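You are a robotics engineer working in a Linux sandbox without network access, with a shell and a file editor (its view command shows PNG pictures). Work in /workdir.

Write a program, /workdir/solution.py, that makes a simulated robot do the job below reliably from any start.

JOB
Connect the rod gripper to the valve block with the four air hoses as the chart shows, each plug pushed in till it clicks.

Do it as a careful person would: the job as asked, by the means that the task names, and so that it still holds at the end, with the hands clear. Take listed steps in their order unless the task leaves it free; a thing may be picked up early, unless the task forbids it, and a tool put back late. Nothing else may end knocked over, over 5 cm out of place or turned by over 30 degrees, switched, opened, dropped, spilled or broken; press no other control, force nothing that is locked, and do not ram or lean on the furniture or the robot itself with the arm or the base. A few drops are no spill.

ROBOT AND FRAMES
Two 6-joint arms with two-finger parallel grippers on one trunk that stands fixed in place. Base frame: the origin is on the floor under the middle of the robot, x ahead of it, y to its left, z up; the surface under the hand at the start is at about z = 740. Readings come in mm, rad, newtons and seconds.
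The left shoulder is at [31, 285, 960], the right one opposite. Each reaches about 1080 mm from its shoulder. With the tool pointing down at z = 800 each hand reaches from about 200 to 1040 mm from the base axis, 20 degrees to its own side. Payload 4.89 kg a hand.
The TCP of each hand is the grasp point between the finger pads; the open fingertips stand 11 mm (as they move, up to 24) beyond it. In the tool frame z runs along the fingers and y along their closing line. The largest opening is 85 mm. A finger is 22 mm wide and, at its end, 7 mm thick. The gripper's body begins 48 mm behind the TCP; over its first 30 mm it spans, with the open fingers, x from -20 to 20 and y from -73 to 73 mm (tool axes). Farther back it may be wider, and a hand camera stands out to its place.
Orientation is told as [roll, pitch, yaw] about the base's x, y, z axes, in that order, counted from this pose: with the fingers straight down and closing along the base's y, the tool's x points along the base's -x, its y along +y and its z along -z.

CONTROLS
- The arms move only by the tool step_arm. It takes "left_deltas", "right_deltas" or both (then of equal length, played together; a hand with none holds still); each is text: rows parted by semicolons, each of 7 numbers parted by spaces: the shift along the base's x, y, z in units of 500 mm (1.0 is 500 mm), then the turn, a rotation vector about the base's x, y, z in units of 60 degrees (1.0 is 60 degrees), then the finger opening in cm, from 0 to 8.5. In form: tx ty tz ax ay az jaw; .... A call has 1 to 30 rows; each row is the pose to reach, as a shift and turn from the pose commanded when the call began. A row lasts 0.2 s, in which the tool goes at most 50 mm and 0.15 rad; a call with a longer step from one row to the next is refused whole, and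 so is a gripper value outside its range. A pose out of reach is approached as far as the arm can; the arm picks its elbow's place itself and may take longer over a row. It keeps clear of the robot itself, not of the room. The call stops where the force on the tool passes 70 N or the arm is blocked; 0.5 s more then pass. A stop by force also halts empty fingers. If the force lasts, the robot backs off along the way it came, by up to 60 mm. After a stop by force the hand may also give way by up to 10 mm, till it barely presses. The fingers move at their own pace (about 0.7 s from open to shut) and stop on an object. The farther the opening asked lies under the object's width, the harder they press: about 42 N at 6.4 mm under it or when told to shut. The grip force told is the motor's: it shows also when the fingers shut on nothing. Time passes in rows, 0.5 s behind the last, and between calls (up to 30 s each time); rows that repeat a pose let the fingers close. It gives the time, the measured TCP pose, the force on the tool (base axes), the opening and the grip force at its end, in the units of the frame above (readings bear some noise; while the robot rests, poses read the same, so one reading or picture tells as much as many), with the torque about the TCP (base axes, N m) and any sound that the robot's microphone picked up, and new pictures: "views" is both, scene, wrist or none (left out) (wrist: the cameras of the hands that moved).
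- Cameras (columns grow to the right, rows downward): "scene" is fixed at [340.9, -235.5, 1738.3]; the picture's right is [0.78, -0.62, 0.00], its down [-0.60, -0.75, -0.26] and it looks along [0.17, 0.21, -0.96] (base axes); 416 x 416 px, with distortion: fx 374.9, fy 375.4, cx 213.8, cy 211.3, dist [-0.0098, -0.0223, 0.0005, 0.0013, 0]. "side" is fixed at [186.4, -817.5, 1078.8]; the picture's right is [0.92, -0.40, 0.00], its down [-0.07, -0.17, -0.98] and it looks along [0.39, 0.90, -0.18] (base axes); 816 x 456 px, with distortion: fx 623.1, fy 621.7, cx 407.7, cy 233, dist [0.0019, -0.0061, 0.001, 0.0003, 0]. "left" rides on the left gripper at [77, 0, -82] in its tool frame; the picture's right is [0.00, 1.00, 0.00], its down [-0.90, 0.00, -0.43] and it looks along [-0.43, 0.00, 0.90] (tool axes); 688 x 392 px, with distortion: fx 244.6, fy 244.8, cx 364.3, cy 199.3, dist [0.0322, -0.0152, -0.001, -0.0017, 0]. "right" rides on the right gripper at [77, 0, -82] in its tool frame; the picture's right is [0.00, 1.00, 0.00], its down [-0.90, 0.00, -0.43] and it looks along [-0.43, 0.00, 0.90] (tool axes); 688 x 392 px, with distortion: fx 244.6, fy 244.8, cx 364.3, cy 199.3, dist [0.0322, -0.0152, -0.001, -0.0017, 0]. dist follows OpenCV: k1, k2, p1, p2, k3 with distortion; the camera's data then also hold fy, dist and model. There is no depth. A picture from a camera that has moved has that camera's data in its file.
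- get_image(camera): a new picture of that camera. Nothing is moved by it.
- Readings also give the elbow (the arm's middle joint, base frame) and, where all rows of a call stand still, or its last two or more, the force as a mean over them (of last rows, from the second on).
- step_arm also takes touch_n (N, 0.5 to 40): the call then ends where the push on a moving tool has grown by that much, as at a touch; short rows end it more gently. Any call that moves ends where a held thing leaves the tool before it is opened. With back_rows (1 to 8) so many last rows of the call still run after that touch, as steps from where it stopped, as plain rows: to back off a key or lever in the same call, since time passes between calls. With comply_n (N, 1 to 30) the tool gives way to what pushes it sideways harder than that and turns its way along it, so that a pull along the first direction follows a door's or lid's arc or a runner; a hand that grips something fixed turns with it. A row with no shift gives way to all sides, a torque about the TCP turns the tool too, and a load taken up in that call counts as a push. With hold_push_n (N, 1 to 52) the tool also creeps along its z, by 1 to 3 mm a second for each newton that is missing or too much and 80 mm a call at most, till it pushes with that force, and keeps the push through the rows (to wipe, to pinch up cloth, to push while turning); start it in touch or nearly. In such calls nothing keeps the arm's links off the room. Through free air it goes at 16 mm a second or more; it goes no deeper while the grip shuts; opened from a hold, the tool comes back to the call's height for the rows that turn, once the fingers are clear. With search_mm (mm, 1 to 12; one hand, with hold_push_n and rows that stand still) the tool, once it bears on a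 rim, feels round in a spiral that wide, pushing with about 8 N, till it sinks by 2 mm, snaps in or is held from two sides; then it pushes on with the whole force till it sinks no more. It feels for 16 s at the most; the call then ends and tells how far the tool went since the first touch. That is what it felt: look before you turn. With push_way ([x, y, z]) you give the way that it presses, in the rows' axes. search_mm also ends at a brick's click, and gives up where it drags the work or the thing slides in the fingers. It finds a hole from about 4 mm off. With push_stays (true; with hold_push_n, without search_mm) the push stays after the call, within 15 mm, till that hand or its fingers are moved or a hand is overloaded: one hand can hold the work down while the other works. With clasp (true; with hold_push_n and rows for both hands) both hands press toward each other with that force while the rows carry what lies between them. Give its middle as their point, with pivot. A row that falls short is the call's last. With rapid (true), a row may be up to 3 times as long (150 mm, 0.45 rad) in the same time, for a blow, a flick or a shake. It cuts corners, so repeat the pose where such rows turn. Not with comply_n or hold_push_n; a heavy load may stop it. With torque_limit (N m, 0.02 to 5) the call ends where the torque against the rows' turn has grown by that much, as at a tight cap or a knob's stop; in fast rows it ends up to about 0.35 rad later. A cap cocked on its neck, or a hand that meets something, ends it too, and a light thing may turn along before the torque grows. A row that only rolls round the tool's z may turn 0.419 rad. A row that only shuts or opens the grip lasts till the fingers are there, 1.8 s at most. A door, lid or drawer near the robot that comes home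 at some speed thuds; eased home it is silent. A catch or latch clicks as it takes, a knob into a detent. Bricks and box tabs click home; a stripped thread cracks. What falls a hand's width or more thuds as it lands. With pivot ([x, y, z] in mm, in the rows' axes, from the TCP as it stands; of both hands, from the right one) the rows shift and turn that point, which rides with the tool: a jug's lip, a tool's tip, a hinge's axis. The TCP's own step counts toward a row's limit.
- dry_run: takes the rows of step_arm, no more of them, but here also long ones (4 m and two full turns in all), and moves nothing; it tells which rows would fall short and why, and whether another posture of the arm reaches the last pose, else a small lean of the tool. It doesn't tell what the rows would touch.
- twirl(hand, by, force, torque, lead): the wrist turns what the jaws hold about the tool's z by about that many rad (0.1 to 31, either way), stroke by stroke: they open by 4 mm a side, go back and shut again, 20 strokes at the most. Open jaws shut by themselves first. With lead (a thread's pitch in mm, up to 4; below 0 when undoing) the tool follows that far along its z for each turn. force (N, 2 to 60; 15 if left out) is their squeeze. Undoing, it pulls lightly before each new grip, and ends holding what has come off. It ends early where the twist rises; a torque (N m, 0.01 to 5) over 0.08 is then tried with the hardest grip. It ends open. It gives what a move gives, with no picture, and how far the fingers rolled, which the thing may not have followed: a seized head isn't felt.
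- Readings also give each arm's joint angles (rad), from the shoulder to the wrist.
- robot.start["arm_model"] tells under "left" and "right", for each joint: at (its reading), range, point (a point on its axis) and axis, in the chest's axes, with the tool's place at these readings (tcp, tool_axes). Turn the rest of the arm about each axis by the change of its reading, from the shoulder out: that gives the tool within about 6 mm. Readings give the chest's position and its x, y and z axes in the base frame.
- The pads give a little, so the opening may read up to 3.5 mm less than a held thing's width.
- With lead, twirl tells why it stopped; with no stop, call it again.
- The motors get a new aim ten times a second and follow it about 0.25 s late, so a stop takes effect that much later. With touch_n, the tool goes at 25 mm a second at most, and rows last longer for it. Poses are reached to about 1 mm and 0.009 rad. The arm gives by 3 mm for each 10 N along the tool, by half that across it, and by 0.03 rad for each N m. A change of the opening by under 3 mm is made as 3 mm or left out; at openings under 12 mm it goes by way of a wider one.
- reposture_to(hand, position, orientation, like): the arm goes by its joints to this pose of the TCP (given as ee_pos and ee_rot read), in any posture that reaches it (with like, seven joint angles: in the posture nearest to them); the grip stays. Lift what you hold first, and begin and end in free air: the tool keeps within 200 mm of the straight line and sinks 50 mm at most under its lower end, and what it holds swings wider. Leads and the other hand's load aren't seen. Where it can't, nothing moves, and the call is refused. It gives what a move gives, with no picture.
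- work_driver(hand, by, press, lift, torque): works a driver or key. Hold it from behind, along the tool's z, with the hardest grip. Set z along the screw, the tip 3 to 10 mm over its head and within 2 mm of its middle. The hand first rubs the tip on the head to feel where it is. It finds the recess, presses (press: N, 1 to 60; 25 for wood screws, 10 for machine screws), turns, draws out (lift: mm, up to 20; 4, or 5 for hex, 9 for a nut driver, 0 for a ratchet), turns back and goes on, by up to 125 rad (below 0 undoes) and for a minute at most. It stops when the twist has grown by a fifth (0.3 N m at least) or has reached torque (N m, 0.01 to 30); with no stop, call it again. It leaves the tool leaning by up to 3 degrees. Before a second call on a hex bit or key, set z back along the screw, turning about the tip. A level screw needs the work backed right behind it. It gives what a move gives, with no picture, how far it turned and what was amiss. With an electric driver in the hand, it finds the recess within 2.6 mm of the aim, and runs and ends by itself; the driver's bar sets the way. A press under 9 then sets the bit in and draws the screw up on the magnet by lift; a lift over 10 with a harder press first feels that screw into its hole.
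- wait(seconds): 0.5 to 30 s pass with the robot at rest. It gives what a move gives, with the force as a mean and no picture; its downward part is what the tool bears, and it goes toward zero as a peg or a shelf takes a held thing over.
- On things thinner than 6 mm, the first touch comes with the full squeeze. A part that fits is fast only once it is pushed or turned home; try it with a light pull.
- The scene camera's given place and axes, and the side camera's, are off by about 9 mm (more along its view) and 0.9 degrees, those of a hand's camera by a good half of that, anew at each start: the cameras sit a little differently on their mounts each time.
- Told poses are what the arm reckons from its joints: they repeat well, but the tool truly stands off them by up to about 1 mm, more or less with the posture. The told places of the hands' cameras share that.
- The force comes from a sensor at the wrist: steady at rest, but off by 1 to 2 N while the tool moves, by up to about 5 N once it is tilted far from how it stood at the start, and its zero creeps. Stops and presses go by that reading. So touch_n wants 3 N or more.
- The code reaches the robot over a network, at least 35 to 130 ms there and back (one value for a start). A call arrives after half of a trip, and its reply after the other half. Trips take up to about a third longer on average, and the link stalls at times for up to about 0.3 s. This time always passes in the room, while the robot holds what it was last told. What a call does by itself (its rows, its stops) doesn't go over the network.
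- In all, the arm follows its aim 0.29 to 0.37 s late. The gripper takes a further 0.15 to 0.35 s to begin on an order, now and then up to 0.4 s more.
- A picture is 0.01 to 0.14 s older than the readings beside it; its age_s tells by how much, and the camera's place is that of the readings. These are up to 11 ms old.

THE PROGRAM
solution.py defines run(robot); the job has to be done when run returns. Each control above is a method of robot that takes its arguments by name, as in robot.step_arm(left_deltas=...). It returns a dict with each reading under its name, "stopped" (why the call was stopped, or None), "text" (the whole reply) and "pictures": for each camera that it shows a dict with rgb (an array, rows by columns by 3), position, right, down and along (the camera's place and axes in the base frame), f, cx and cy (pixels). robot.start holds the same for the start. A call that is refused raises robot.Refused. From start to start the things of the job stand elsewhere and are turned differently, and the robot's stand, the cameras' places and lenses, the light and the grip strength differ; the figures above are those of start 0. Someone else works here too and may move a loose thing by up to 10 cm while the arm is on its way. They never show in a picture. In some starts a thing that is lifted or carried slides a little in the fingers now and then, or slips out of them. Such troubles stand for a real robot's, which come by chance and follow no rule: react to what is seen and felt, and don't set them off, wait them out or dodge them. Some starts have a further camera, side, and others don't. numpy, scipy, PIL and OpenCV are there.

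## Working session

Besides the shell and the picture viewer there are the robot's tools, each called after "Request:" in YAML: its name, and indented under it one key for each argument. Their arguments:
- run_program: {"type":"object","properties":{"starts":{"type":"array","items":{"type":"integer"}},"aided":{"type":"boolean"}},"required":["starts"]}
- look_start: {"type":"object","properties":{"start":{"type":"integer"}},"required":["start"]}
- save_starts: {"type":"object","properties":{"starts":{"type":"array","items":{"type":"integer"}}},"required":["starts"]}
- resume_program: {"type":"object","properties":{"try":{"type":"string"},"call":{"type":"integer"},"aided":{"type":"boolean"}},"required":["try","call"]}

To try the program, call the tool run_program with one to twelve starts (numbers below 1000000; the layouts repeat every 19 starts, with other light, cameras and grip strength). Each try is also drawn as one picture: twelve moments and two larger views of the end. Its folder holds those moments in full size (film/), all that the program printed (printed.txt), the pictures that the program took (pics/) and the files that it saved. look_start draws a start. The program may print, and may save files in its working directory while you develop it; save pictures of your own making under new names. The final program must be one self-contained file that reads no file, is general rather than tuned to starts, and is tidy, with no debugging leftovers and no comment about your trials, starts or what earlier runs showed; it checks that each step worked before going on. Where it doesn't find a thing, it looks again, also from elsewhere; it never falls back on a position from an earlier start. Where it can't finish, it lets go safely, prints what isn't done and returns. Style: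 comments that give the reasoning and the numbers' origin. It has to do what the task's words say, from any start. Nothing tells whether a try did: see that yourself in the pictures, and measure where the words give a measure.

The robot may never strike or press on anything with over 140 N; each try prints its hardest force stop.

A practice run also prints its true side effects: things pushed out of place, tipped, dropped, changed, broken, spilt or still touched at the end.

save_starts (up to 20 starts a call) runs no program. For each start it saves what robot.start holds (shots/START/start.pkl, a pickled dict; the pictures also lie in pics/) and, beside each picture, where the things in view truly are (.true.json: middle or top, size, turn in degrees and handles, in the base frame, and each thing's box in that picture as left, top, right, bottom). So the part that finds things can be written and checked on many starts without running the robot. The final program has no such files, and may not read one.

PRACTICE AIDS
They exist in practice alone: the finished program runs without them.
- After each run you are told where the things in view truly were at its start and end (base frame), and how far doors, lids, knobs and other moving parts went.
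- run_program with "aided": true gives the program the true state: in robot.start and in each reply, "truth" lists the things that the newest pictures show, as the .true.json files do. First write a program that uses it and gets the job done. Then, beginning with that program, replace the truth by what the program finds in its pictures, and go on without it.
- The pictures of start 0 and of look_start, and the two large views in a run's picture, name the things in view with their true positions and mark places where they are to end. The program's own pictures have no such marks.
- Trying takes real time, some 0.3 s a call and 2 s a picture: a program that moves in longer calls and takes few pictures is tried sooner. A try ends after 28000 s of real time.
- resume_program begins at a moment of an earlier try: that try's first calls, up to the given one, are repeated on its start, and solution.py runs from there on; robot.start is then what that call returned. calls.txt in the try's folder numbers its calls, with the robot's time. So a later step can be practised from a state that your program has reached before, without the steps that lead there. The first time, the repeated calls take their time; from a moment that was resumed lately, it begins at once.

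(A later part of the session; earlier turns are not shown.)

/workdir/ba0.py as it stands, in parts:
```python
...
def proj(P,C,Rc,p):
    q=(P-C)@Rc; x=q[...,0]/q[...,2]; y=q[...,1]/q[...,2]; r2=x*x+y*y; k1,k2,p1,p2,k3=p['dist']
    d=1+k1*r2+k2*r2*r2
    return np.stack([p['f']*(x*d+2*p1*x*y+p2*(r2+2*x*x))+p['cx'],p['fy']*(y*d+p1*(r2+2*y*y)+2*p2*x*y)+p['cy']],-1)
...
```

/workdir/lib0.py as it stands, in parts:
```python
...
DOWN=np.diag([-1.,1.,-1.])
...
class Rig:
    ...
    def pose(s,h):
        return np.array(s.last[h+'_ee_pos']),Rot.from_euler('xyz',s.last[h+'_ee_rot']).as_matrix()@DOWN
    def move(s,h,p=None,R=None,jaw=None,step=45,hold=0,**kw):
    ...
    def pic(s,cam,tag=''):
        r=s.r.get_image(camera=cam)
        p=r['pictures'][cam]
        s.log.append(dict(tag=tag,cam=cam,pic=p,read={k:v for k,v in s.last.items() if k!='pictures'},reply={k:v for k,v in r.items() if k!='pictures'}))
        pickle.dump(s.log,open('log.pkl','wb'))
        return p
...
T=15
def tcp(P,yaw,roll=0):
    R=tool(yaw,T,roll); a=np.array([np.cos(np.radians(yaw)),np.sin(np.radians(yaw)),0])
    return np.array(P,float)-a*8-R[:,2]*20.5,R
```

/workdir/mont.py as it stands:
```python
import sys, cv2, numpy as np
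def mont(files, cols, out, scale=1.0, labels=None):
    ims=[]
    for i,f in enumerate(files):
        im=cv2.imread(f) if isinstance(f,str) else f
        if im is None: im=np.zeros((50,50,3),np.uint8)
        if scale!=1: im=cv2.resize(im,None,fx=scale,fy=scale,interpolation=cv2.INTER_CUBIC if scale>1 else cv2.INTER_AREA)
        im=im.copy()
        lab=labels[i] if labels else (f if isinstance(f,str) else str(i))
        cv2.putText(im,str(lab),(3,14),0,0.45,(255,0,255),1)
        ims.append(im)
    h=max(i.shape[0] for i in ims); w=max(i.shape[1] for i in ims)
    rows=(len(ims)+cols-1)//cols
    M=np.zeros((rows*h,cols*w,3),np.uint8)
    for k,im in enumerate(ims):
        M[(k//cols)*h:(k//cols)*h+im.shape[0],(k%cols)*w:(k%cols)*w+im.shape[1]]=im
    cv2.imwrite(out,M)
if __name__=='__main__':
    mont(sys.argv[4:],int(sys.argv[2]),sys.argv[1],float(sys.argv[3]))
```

View /workdir/v/a.png

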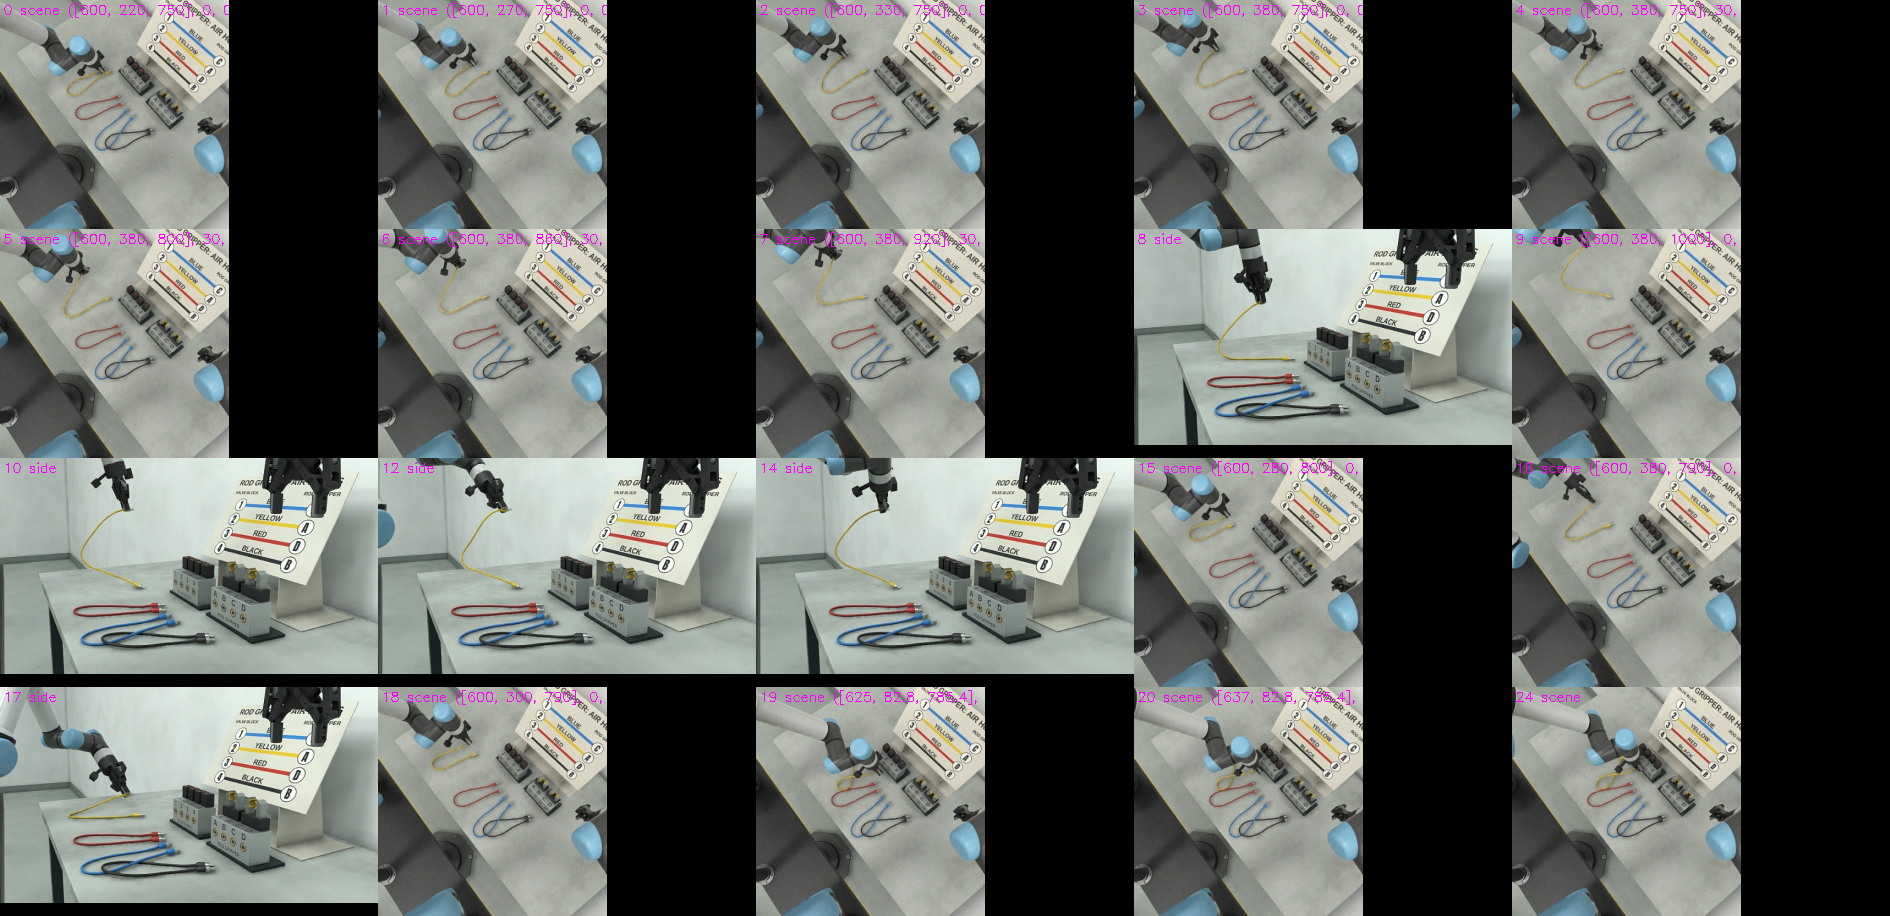

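```bash
cd /workdir; cat lib0.py > solution.py; cat >> solution.py <<'E'
def run(robot):
    g=Rig(robot); h='left'
    p,R=tcp([634,217,747],-16)
    g.move(h,p+[0,0,40],R,jaw=28,hold=2)
    g.move(h,p+[0,0,0.5],R,touch_n=5)
    g.move(h,jaw=0,hold=2)
    g.move(h,*tcp([600,200,800],0)); g.pic(h)
    import io,contextlib
    def tr(): return [(t['centre'],t['yaw'],t['tilt']) for t in g.last['truth'] if 'yellow' in t['name'] and 'plug' in t['name'] and t['centre'][2]>770]
    for dy,dz,pit,yaw in [(0,0,0,0),(-1.5,0,0,0),(1.5,0,0,0),(0,1.5,0,0),(0,-1.5,0,0),(-3,0,0,0),(3,0,0,0),(0,0,5,0),(0,0,-5,0),(0,0,0,5),(0,0,0,10),(0,0,10,0),(0,3,0,0),(0,-3,0,0),(-4.5,0,0,0),(4.5,0,0,0),(0,4.5,0,0),(0,0,0,0)]:
        Q=Rot.from_euler('zy',[yaw,pit],degrees=True).as_matrix()
        tip=np.array([660,82.8+dy,785.4+dz])
        p,R=tcp([-21,0,0],0)
        with contextlib.redirect_stdout(io.StringIO()):
            g.move(h,tip+Q@p,Q@R,hold=1)
            a=tr(); e=g.pose(h)[0]-g.cmd[h][0]
            L=g.move(h,g.cmd[h][0]+[24,0,0],step=4,touch_n=28,hold=1)
            b=tr(); x=g.pose(h)[0]-tip-Q@p
            if (dy,dz,pit,yaw)==(0,0,0,0): g.pic(h)
            L2=g.move(h,tip+Q@p-[5,0,0],step=6)
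        print((dy,dz,pit,yaw),'err',e.round(1),a,'->',b,'went',x.round(1),L[h+'_ft_force'],L.get('heard'),bool(L['stopped']),'| back',L2.get('heard'),tr())
E
```

```text
(no output)
```

Request:
run_program:
  starts: [0]
  aided: true

```text
start 0: the program ran to its end; ended at 92 s after 61 calls; force stops 0; side effects: yellow hose valves is still touched; picture: runs/005_start0/film.png
truly, at the start (base frame, mm): blue air hose middle [420.0, -87.0, 745.0]; blue hose plug middle [552.0, -45.0, 747.0], turned -82.0 degrees; blue hose plug middle [553.0, -92.0, 747.0], turned -81.0 degrees; yellow air hose middle [499.0, 233.0, 743.0]; yellow hose plug middle [634.0, 217.0, 747.0], turned -106.0 degrees; yellow hose plug middle [623.0, 176.0, 747.0], turned -106.0 degrees; red air hose middle [435.0, 65.0, 743.0]; red hose plug middle [569.0, 40.0, 747.0], turned -109.0 degrees; red hose plug middle [555.0, 0.0, 747.0], turned -109.0 degrees; black air hose middle [455.0, -151.0, 745.0]; black hose plug middle [582.0, -194.0, 747.0], turned -117.0 degrees; black hose plug middle [573.0, -210.0, 747.0], turned -109.0 degrees; hose chart middle [896.0, -37.0, 928.0], turned -87.0 degrees
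truly, at the end (base frame, mm): blue air hose middle [420.0, -87.0, 745.0]; blue hose plug middle [552.0, -45.0, 747.0], turned -82.0 degrees; blue hose plug middle [553.0, -92.0, 747.0], turned -81.0 degrees; yellow air hose middle [515.0, 112.0, 745.0]; yellow hose plug middle [625.0, 82.0, 789.0], turned -91.0 degrees; yellow hose plug middle [640.0, 75.0, 747.0], turned -96.0 degrees; red air hose middle [435.0, 62.0, 743.0]; red hose plug middle [568.0, 33.0, 747.0], turned -110.0 degrees; red hose plug middle [555.0, 0.0, 747.0], turned -109.0 degrees; black air hose middle [455.0, -151.0, 745.0]; black hose plug middle [582.0, -194.0, 747.0], turned -117.0 degrees; black hose plug middle [573.0, -210.0, 747.0], turned -109.0 degrees; hose chart middle [896.0, -37.0, 928.0], turned -87.0 degrees
635.0, 86.0, 786.0], -90.0, 94)] -> [([643.0, 86.0, 785.0], -89.0, 102)] went [ 6.4 -0.2 -1.1] [1.2, -0.4, -0.5] None True | back None [([633.0, 86.0, 787.0], -89.0, 103)]
(0, 0, 5, 0) err [0.2 0.  0.9] [([637.0, 83.0, 789.0], -90.0, 99)] -> [([643.0, 83.0, 789.0], -90.0, 110)] went [9.5 0.5 0.1] [1.1, -0.7, -0.8] None True | back None [([629.0, 83.0, 790.0], -90.0, 110)]
(0, 0, -5, 0) err [-1.5 -0.1  1.1] [([632.0, 83.0, 786.0], -90.0, 120)] -> [([648.0, 83.0, 783.0], -91.0, 128)] went [15.8 -0.3 -1.9] [-20.2, -0.3, -1.0] None False | back None [([626.0, 83.0, 786.0], -90.0, 129)]
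(0, 0, 0, 5) err [-1.  -0.9  0.3] [([632.0, 80.0, 788.0], -86.0, 124)] -> [([648.0, 81.0, 786.0], -86.0, 129)] went [16.4 -0.1 -1.4] [-19.5, 1.6, -1.8] None False | back None [([626.0, 80.0, 789.0], -86.0, 130)]
(0, 0, 0, 10) err [-1.1  0.2  1.3] [([631.0, 78.0, 789.0], -80.0, 130)] -> [([649.0, 78.0, 787.0], -80.0, 132)] went [17.2 -0.3 -0.6] [-17.7, 1.0, 1.3] None False | back None [([626.0, 78.0, 789.0], -81.0, 133)]
(0, 0, 10, 0) err [-1.  -0.2  1.2] [([632.0, 82.0, 794.0], -90.0, 123)] -> [([648.0, 82.0, 792.0], -91.0, 128)] went [16.1 -0.4 -1.1] [-18.4, 0.7, -1.4] None False | back None [([627.0, 82.0, 794.0], -91.0, 129)]
(0, 3, 0, 0) err [-1.1  0.2  1.4] [([630.0, 83.0, 793.0], -91.0, 139)] -> [([651.0, 82.0, 792.0], -91.0, 140)] went [19.3 -0.7  1. ] [-11.4, 0.6, 3.6] None False | back None [([626.0, 82.0, 793.0], -91.0, 140)]
(0, -3, 0, 0) err [-1.1  0.1  0.3] [([630.0, 83.0, 786.0], -91.0, 140)] -> [([650.0, 82.0, 786.0], -91.0, 139)] went [19.3 -0.5  0.6] [-10.1, 0.9, 2.2] None False | back None [([625.0, 83.0, 786.0], -91.0, 140)]
(-4.5, 0, 0, 0) err [-1.5 -0.3  1.1] [([630.0, 78.0, 789.0], -91.0, 140)] -> [([650.0, 78.0, 789.0], -91.0, 139)] went [19.2 -0.1  0.7] [-9.8, 0.9, 1.7] None False | back None [([625.0, 78.0, 789.0], -91.0, 140)]
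(4.5, 0, 0, 0) err [-1.2 -0.3  1.4] [([630.0, 87.0, 789.0], -91.0, 140)] -> [([650.0, 87.0, 789.0], -91.0, 139)] went [19.1 -0.7  1. ] [-12.9, -0.5, 1.8] None False | back None [([625.0, 87.0, 789.0], -91.0, 140)]
(0, 4.5, 0, 0) err [-2.  -0.2  0.4] [([629.0, 83.0, 793.0], -91.0, 140)] -> [([650.0, 83.0, 793.0], -91.0, 140)] went [19.3 -0.2  0.9] [-10.1, 0.1, 1.3] None False | back None [([625.0, 83.0, 794.0], -91.0, 140)]
(0, 0, 0, 0) err [-1.5  0.3  1. ] [([630.0, 83.0, 789.0], -91.0, 140)] -> [([650.0, 82.0, 788.0], -91.0, 139)] went [19.3 -0.6 -0. ] [-10.3, 0.1, 2.1] None False | back None [([625.0, 82.0, 789.0], -91.0, 140)]
```

```bash
cd /workdir; d=$(ls -d runs/* | tail -1); cat $d/printed.txt | cut -c1-300 | sed -n 5,12p; python3 - <<'E'
import pickle,cv2
from mont import mont
log=pickle.load(open('runs/005_start0/log.pkl','rb'))
mont([l['pic']['rgb'][180:360,290:430,::-1] for l in log],3,'v/a.png',4)
E
```

```text
(0, 0, 0, 0) err [-0.3  0.  -0.1] [([639.0, 83.0, 785.0], -90.0, 90)] -> [([657.0, 81.0, 786.0], -90.0, 90)] went [17.8 -1.9  0.5] [-15.3, -3.9, 2.4] snap False | back pop [([634.0, 83.0, 785.0], -90.0, 91)]
(-1.5, 0, 0, 0) err [-0.1  0.9 -0.4] [([639.0, 82.0, 785.0], -90.0, 91)] -> [([657.0, 81.0, 786.0], -90.0, 91)] went [18.3 -0.6  0.4] [-18.3, 1.0, 3.6] snap False | back pop [([634.0, 82.0, 786.0], -90.0, 92)]
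(1.5, 0, 0, 0) err [-0.6  0.  -0.1] [([639.0, 84.0, 785.0], -90.0, 92)] -> [([656.0, 81.0, 785.0], -91.0, 92)] went [17.6 -3.  -0.2] [9.6, -2.8, -1.4] snap True | back pop [([631.0, 84.0, 786.0], -91.0, 92)]
(0, 1.5, 0, 0) err [-3.  -0.1 -0.4] [([636.0, 83.0, 787.0], -90.0, 92)] -> [([653.0, 81.0, 786.0], -90.0, 91)] went [14.3 -2.  -1.3] [-19.3, -3.5, 1.0] None False | back None [([631.0, 83.0, 787.0], -90.0, 92)]
(0, -1.5, 0, 0) err [-2.9  0.4 -0.5] [([636.0, 83.0, 784.0], -90.0, 92)] -> [([651.0, 81.0, 785.0], -90.0, 94)] went [12.8 -1.9  0.6] [-23.4, -3.1, 5.4] None False | back None [([631.0, 83.0, 784.0], -90.0, 94)]
(-3, 0, 0, 0) err [-2.8  0.3 -0.2] [([636.0, 80.0, 785.0], -90.0, 94)] -> [([652.0, 81.0, 785.0], -90.0, 94)] went [13.5  0.5 -0.6] [-22.2, 3.0, 2.1] None False | back None [([631.0, 80.0, 786.0], -90.0, 94)]
(3, 0, 0, 0) err [-3.3  0.  -0. ] [([635.0, 86.0, 786.0], -90.0, 94)] -> [([643.0, 86.0, 785.0], -89.0, 102)] went [ 6.4 -0.2 -1.1] [1.2, -0.4, -0.5] None True | back None [([633.0, 86.0, 787.0], -89.0, 103)]
(0, 0, 5, 0) err [0.2 0.  0.9] [([637.0, 83.0, 789.0], -90.0, 99)] -> [([643.0, 83.0, 789.0], -90.0, 110)] went [9.5 0.5 0.1] [1.1, -0.7, -0.8] None True | back None [([629.0, 83.0, 790.0], -90.0, 110)]
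```

View /workdir/v/a.png

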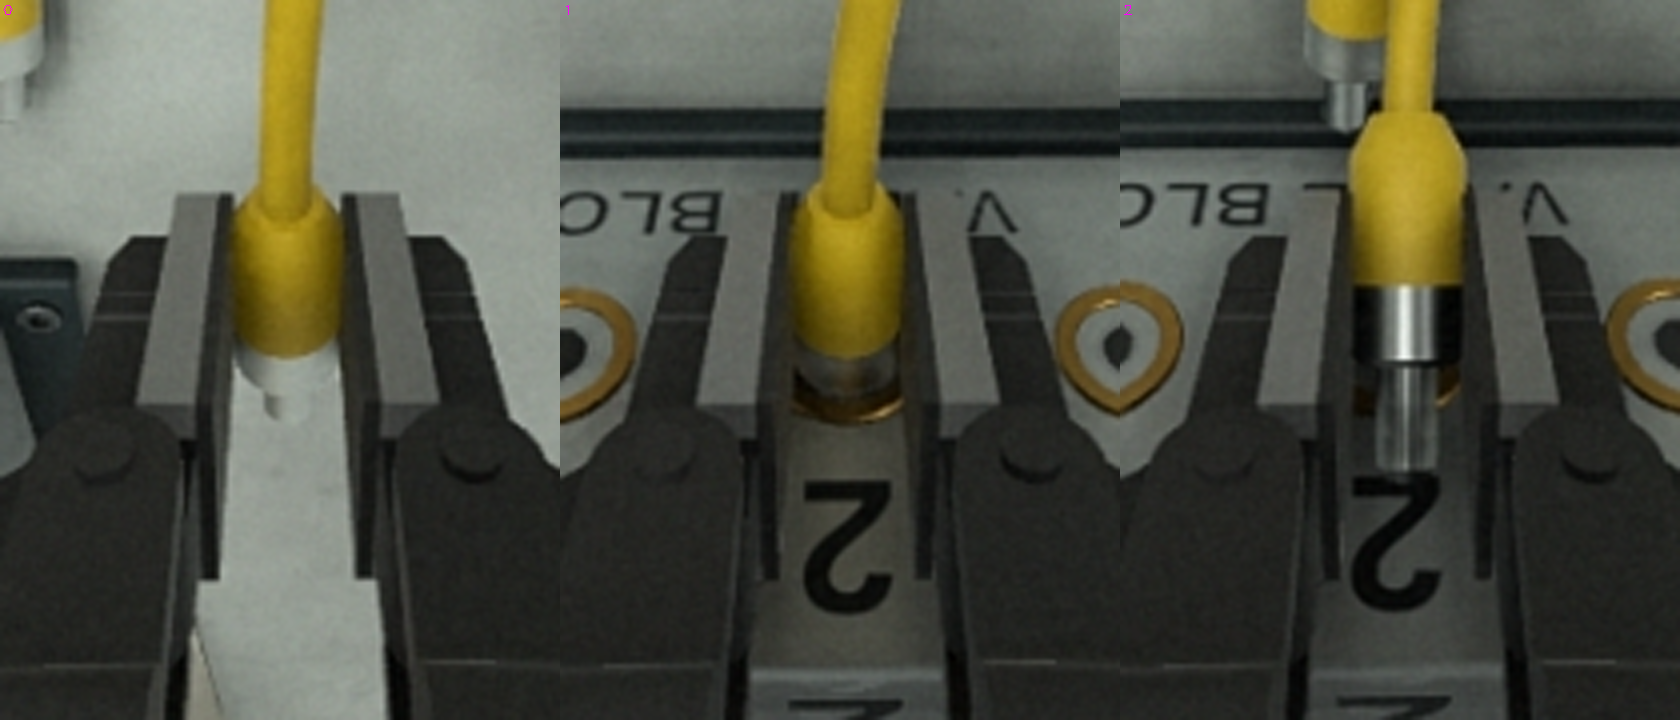

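```bash
cd /workdir; cat > fing.py <<'E'
exec(open('ba0.py').read().split('seeds=')[0])
x=pickle.load(open('ba0.pkl','rb'))
from mont import mont
l=log[6];p=l['pic'];R=Rot.from_euler('xyz',l['read']['left_ee_rot']).as_matrix()@DOWN
Rc=R.T@np.c_[p['right'],p['down'],p['along']];C=R.T@(p['position']-l['read']['left_ee_pos'])
C=C+Rc@x[:3];Rc=Rc@Rot.from_rotvec(x[3:6]).as_matrix();print(C)
ims=[]
for i in (11,3):
  for s in (-1,1):
    im=log[i]['pic']['rgb'][...,::-1]; im=(255*(im/255.)**0.6).astype(np.uint8)
    u0=180 if s<0 else 440; S=7
    c=cv2.resize(im[230:350,u0:u0+100],None,fx=S,fy=S,interpolation=cv2.INTER_CUBIC)
    for X in (-11,11):
        for Y in (42.5,49.5):
            for Z in (11,-26.5):
                q=(proj(np.array([X,s*Y,Z]),C,Rc,p)-[u0,230]+0.5)*S
                cv2.circle(c,tuple(int(a) for a in q),3,(0,0,255),-1)
    ims.append(c)
mont(ims[:2],2,'v/a.png')
E
python3 fing.py
```

```text
[ 72.79253721   1.52953388 -77.10401431]
```

View /workdir/v/a.png

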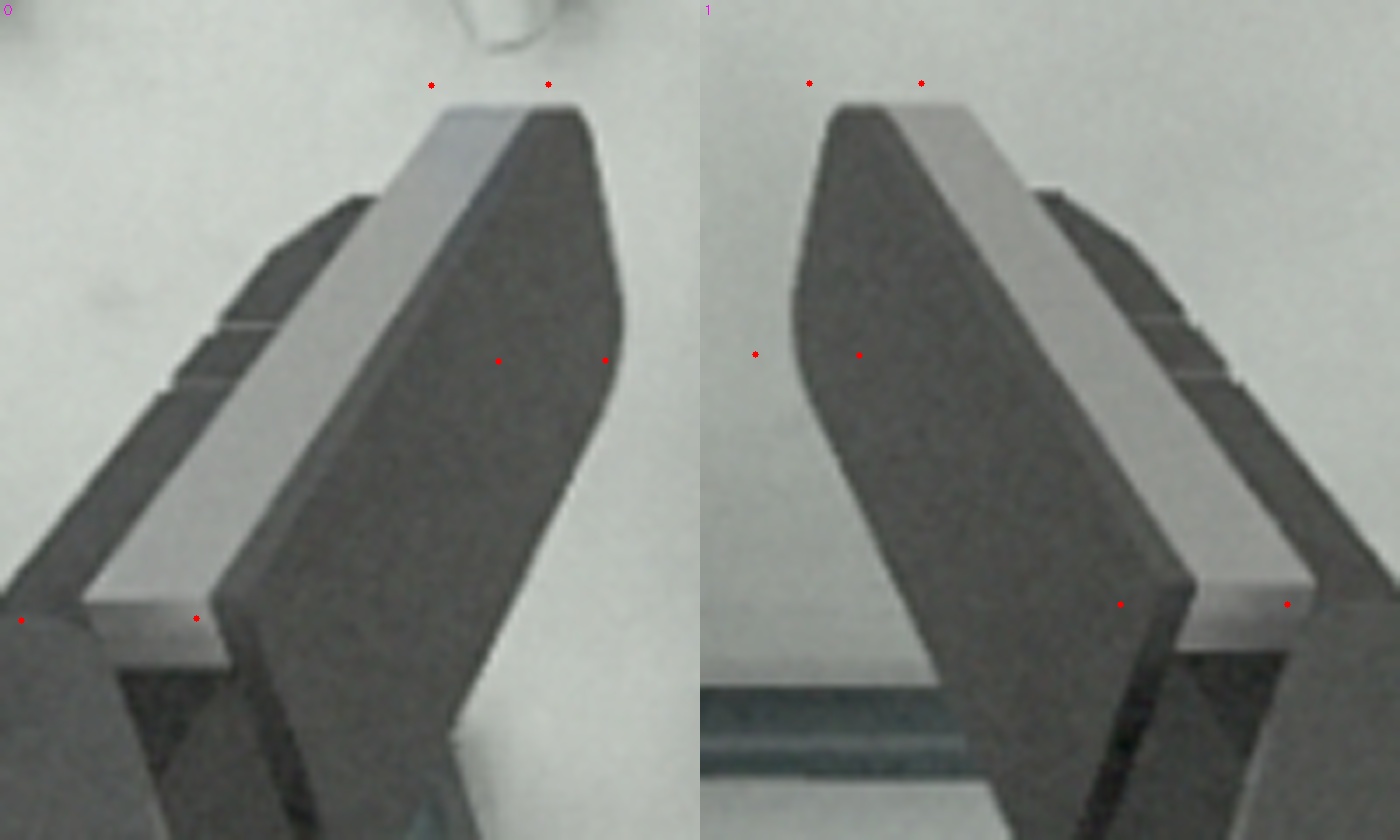

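```bash
cd /workdir; mkdir -p src; cat > src/base.py <<'E'
import itertools

import cv2
import numpy as np
from scipy import ndimage, optimize
from scipy.spatial.transform import Rotation

# ---------------------------------------------------------------- sizes (mm)
TABLE = 740.0           # from the job sheet; every pick feels for the real height
PORT_HEIGHT = 45.5      # port axes over the table, measured in the hand cameras
PORT_PITCH = 38.1       # between neighbouring ports of a block
UP = np.array([0.0, 0.0, 1.0])
FINGERS_DOWN = np.diag([-1.0, 1.0, -1.0])


class Trouble(Exception):
    """A step failed in a way that ends the work."""


def heading(yaw):
    """Level unit vector; angles are in degrees throughout."""
    return np.array([np.cos(np.radians(yaw)), np.sin(np.radians(yaw)), 0.0])


def tool_axes(yaw, tilt, roll=0.0):
    """Fingers down, tilted `tilt` toward `yaw`, and rolled about that heading."""
    turn = Rotation.from_euler("yxz", [-tilt, roll, yaw], degrees=True)
    return turn.as_matrix() @ FINGERS_DOWN


# -------------------------------------------------------------------- pictures
class View:
    """A picture with its camera. `mount` is the camera's error on its mount:
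    a shift (mm) and a rotation vector, both in the told camera axes."""

    def __init__(self, picture, mount):
        self.rgb = picture["rgb"].astype(np.float32)
        self.told_at = np.array(picture["position"], float)
        self.told_axes = np.column_stack([picture[k] for k in ("right", "down", "along")])
        self.focal = np.array([picture["f"], picture.get("fy", picture["f"])])
        self.centre = np.array([picture["cx"], picture["cy"]])
        self.dist = np.array(picture.get("dist", np.zeros(5)), float)
        self.remount(mount)

    def remount(self, mount):
        self.at = self.told_at + self.told_axes @ mount[:3]
        self.axes = self.told_axes @ Rotation.from_rotvec(mount[3:6]).as_matrix()
        return self

    def project(self, points):
        q = (np.asarray(points) - self.at) @ self.axes
        depth = np.maximum(q[..., 2], 1e-3)
        x, y = np.clip(q[..., 0] / depth, -9, 9), np.clip(q[..., 1] / depth, -9, 9)
        k1, k2, p1, p2, k3 = self.dist
        # The lens polynomial only holds within the picture (r^2 < 3.2).
        r2 = np.minimum(x * x + y * y, 3.2)
        gain = 1 + r2 * (k1 + r2 * (k2 + r2 * k3))
        bent = np.stack([x * gain + 2 * p1 * x * y + p2 * (r2 + 2 * x * x),
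                         y * gain + 2 * p2 * x * y + p1 * (r2 + 2 * y * y)], -1)
        return bent * self.focal + self.centre

    def rays(self, pixels):
        matrix = np.array([[self.focal[0], 0, self.centre[0]],
                           [0, self.focal[1], self.centre[1]], [0, 0, 1]])
        flat = cv2.undistortPoints(np.reshape(pixels, (-1, 1, 2)).astype(float), matrix, self.dist)[:, 0]
        return np.column_stack([flat, np.ones(len(flat))]) @ self.axes.T

    def sample(self, image, points, outside=np.nan):
        """Values of `image` (laid out like the picture) at points in space."""
        return pick(image, self.project(points), outside)

    def balanced(self):
        """The picture without its colour cast: the grey room becomes (1, 1, 1)."""
        bright = self.rgb.sum(2)
        return self.rgb / np.median(self.rgb[bright >= np.median(bright)], axis=0)


def pick(image, pixels, outside=np.nan):
    """Bilinear samples of a float32 image at (column, row) places."""
    flat = pixels.reshape(-1, 2).astype(np.float32)
    wide = np.pad(flat, ((0, -len(flat) % 1024), (0, 0))).reshape(-1, 1024, 2)
    got = cv2.remap(image, wide, None, cv2.INTER_LINEAR, borderValue=(outside,) * 4)
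    return got.reshape((-1,) + image.shape[2:])[:len(flat)].reshape(pixels.shape[:-1] + image.shape[2:])


# ------------------------------------------------------------------------ arms
class Hand:
    def __init__(self, name, side, start):
        self.name, self.side = name, side
        self.read(start)
        self.aim = (self.at, self.axes)
        self.jaw = min(85.0, self.gap)
        self.mount = np.zeros(6)
        # The told camera pose is rigid on the tool; the start is at rest, so it shows how.
        view = View(start["pictures"][name], self.mount)
        self.camera_at = self.axes.T @ (view.told_at - self.at)
        self.camera_axes = self.axes.T @ view.told_axes

    def read(self, reply):
        self.at = np.array(reply[self.name + "_ee_pos"], float)
        self.axes = Rotation.from_euler("xyz", reply[self.name + "_ee_rot"]).as_matrix() @ FINGERS_DOWN
        self.gap = reply[self.name + "_finger_gap"]
        self.force = np.array(reply.get(self.name + "_mean force", reply[self.name + "_ft_force"]), float)

    def rows(self, at, axes, count, rest):
        shift = (at - self.aim[0]) / 500
        turn = Rotation.from_matrix(axes @ self.aim[1].T).as_rotvec(degrees=True) / 60
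        parts = [k / count for k in range(1, count + 1)] + [1.0] * rest
        return ";".join(" ".join("%.5f" % v for v in (*shift * p, *turn * p, self.jaw / 10)) for p in parts)


class Arms:
    """Straight moves to absolute poses. Rows count from the commanded pose,
    which is tracked here so that small following errors don't add up."""

    def __init__(self, robot):
        self.robot = robot
        self.left, self.right = Hand("left", 1, robot.start), Hand("right", -1, robot.start)
        self.hands = (self.left, self.right)
        self.heard = []

    def move(self, goals, step=45.0, rest=0, **options):
        """Take each hand in `goals` to its (place, axes); returns why it stopped, or None."""
        goals = {h: (np.array(at, float), h.aim[1] if axes is None else axes) for h, (at, axes) in goals.items()}
        count = 1
        for hand, (at, axes) in goals.items():
            turn = Rotation.from_matrix(axes @ hand.aim[1].T).magnitude()
            count = max(count, int(np.linalg.norm(at - hand.aim[0]) / step) + 1, int(turn / 0.14) + 1)
        count = min(count, 30 - rest)
        reply = self.robot.step_arm(**{h.name + "_deltas": h.rows(*goal, count, rest)
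                                       for h, goal in goals.items()}, **options)
        self.heard.append(reply.get("heard") or "")
        for hand in self.hands:
            hand.read(reply)
        for hand, goal in goals.items():
            hand.aim = (hand.at, hand.axes) if reply["stopped"] else goal
        return reply["stopped"]

    def look(self, hand):
        return View(self.robot.get_image(camera=hand.name)["pictures"][hand.name], hand.mount)


# ---------------------------------------------------------------------- blocks
class Block:
    """A row of four ports. `centre` lies on the face, `yaw` points into it;
    ports count from the robot's left."""

    def __init__(self, centre, yaw):
        self.centre, self.yaw = np.array(centre, float), float(yaw)

    def point(self, inward, left, up):
        inward, left, up = (np.asarray(v, float)[..., None] for v in (inward, left, up))
        return self.centre + inward * heading(self.yaw) + left * heading(self.yaw + 90) + up * UP

    def port(self, index):
        return self.point(0, (1.5 - index) * PORT_PITCH, 0)


def port_likeness(view, image, places):
    """How much each place looks like a port that faces the robot: a dark hole
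    (radius 4) in a grey field, within a closed brass ring (radius 9)."""
    turn = np.radians(np.arange(0, 360, 45))
    circle = np.column_stack([0 * turn, np.cos(turn), np.sin(turn)])
    hole, ring, field = (view.sample(image, places[..., None, :] + r * circle) for r in (1.5, 9.0, 13.5))
    light = field[..., 0].mean(-1) + 0.02
    brass = ((ring[..., 0] - ring[..., 2]) - (field[..., 0] - field[..., 2])) / light[..., None]
    dark = np.minimum(ring[..., 0], field[..., 0]).min(-1) / light - hole[..., 0].mean(-1) / light
    return np.nan_to_num(np.sqrt(np.maximum(np.sort(brass, -1)[..., 1], 0) * np.maximum(dark, 0)))


def find_blocks(view):
    """Rows of four ports in a view, as (score, block), the best two."""
    cell = 1.5
    xs, ys = np.arange(450, 950, cell), np.arange(-500, 600, cell)
    image = cv2.GaussianBlur(view.balanced(), (0, 0), 0.5)
    grid = np.stack(np.broadcast_arrays(xs[:, None], ys, TABLE + PORT_HEIGHT), -1)
    # Only places with some brass nearby are worth the full test.
    warm = cv2.dilate(image[..., 0] - image[..., 2], np.ones((21, 21)))
    worth = view.sample(warm, grid, 0) > 0.08
    like = np.zeros(worth.shape, np.float32)
    like[worth] = port_likeness(view, image, grid[worth])
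    like = cv2.dilate(like, np.ones((3, 3)))
    yaws = np.arange(-30, 30.1, 1.5)
    scores = []
    for yaw in yaws:
        four = np.array([ndimage.shift(like, np.round((k - 1.5) * PORT_PITCH / cell * heading(yaw + 90)[:2]), order=0)
                         for k in range(4)])
        scores.append(cv2.blur(four.min(0) + four.mean(0), (3, 3)) / 2)
    scores = np.array(scores)
    found = []
    for _ in range(2):
        k, i, j = np.unravel_index(scores.argmax(), scores.shape)
        found.append((float(scores[k, i, j]), Block(grid[i, j], yaws[k])))
        scores[:, np.linalg.norm(grid - grid[i, j], axis=-1) < 4 * PORT_PITCH] = 0
    return found


def port_pixel(view, block, index, reach):
    """Where the picture shows a port's hole, within `reach` mm of where it is expected; or None."""
    cell = 0.25
    def square(half):
        return np.meshgrid(*[np.arange(-half, half + cell / 2, cell)] * 2)
    left, up = square(12 + reach)
    middle = (1.5 - index) * PORT_PITCH
    patch = view.sample(view.balanced(), block.point(0, middle + left, up))
    if np.isnan(patch).any():
        return None
    # In red light brass is as bright as the face, which leaves only the flat hole;
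    # the raised ring would shift with the angle of view.
    radius = np.hypot(*square(12))
    hole = cv2.GaussianBlur((radius > 4).astype(np.float32), (0, 0), 0.5 / cell)
    ring = cv2.GaussianBlur((abs(radius - 9) < 1.55).astype(np.float32), (0, 0), 0.5 / cell)
    inner = slice(int(5 / cell), -int(5 / cell))
    holes = cv2.matchTemplate(patch[inner, inner, 0].copy(), hole[inner, inner].copy(), cv2.TM_CCOEFF_NORMED)
    rings = cv2.matchTemplate(patch[..., 0] - patch[..., 2], ring, cv2.TM_CCOEFF_NORMED)
    i, j = np.unravel_index(np.where(rings > 0.45, holes, 0).argmax(), holes.shape)
    if holes[i, j] < 0.8 or rings[i, j] <= 0.45 or not (0 < i < len(holes) - 1 and 0 < j < len(holes) - 1):
        return None
    up, left = (np.array([i + peak(holes[i - 1:i + 2, j]), j + peak(holes[i, j - 1:j + 2])]) * cell - reach)
    return view.project(block.point(0, middle + left, up))


def peak(three):
    """Offset of the top of the parabola through three neighbouring values."""
    a, b, c = three
    return float(np.clip(0.5 * (a - c) / min(a - 2 * b + c, -1e-9), -1, 1))
E
cat > t1.py <<'E'
import pickle,time
exec(open('src/base.py').read())
log=[l for l in pickle.load(open('runs/002_start0/log.pkl','rb')) if l['cam']=='left']
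for i in (0,1):
    v=View(log[i]['pic'],np.zeros(6));t=time.time()
    f=find_blocks(v)
    print(time.time()-t,[(round(s,2),b.centre,b.yaw) for s,b in f])
    for s,b in f:
        print([port_pixel(View(log[2]['pic'],np.zeros(6)),b,k,10) for k in range(4)])
E
python3 t1.py
```

```text
0.5187046527862549 [(0.28, array([663. ,  58. , 785.5]), 0.0), (0.27, array([ 661.5, -168.5,  785.5]), 0.0)]
[array([446.83036469, 213.12371534]), array([396.25669183, 213.2864021 ]), array([345.49012767, 213.44156492]), array([294.12685097, 213.64242689])]
[array([140.26612932, 214.29224129]), array([ 86.37496003, 214.32031229]), None, None]
0.4316120147705078 [(0.4, array([660. ,  59.5, 785.5]), 0.0), (0.36, array([ 660. , -170. ,  785.5]), -1.5)]
[array([446.82336036, 213.13687047]), array([396.25375593, 213.29686199]), array([345.48538542, 213.45174516]), array([294.12858365, 213.63506313])]
[array([140.28098482, 214.28823984]), array([ 86.42192949, 214.3068363 ]), None, None]
```

```bash
cd /workdir; cat src/base.py > solution.py; cat >> solution.py <<'E'
import pickle
def run(robot):
    A=Arms(robot); L,R=A.hands; log=[]
    def shot(h,tag):
        r=robot.get_image(camera=h.name); p=r['pictures'][h.name]
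        log.append(dict(tag=tag,cam=h.name,pic=p,at=h.at,axes=h.axes,gap=h.gap,truth=r.get('truth'),cam0=(h.camera_at,h.camera_axes)))
        return View(p,h.mount)
    A.move({h:([400,h.side*200,1010],tool_axes(0,30)) for h in A.hands},rest=2)
    f=[]
    for h in A.hands:
        ff=find_blocks(shot(h,'survey')); print(h.name,[(round(s,2),b.centre.tolist(),b.yaw) for s,b in ff]); f+=ff
    f.sort(key=lambda a:-a[0]); bs=[f[0][1]]
    bs+=[b for s,b in f if np.linalg.norm(b.centre-bs[0].centre)>150][:1]
    bs.sort(key=lambda b:-b.centre[1])
    for inw,out,up,yaw,tilt in [(-110,20,120,0,35),(-60,50,70,-15,35),(-75,10,60,0,20),(-130,10,75,0,30)]:
        A.move({h:(b.point(inw,h.side*out,up),tool_axes(b.yaw+h.side*yaw,tilt)) for h,b in zip(A.hands,bs)},rest=2)
        for h in A.hands: shot(h,'block')
    mid=(bs[0].centre+bs[1].centre)/2
    for x in (-150,-270):
        A.move({h:([mid[0]+x,mid[1]+h.side*170,980],tool_axes(0,-10)) for h in A.hands},rest=2)
        for h in A.hands: shot(h,'top')
    A.move({L:([mid[0]-10,mid[1]+110,1130],tool_axes(0,40)),R:([mid[0]-10,mid[1]-150,1130],tool_axes(0,40))},rest=2)
    for h in A.hands: shot(h,'chart')
    pickle.dump(dict(log=log,blocks=[(b.centre,b.yaw) for b in bs]),open('log.pkl','wb'))
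E
```

```text
(no output)
```

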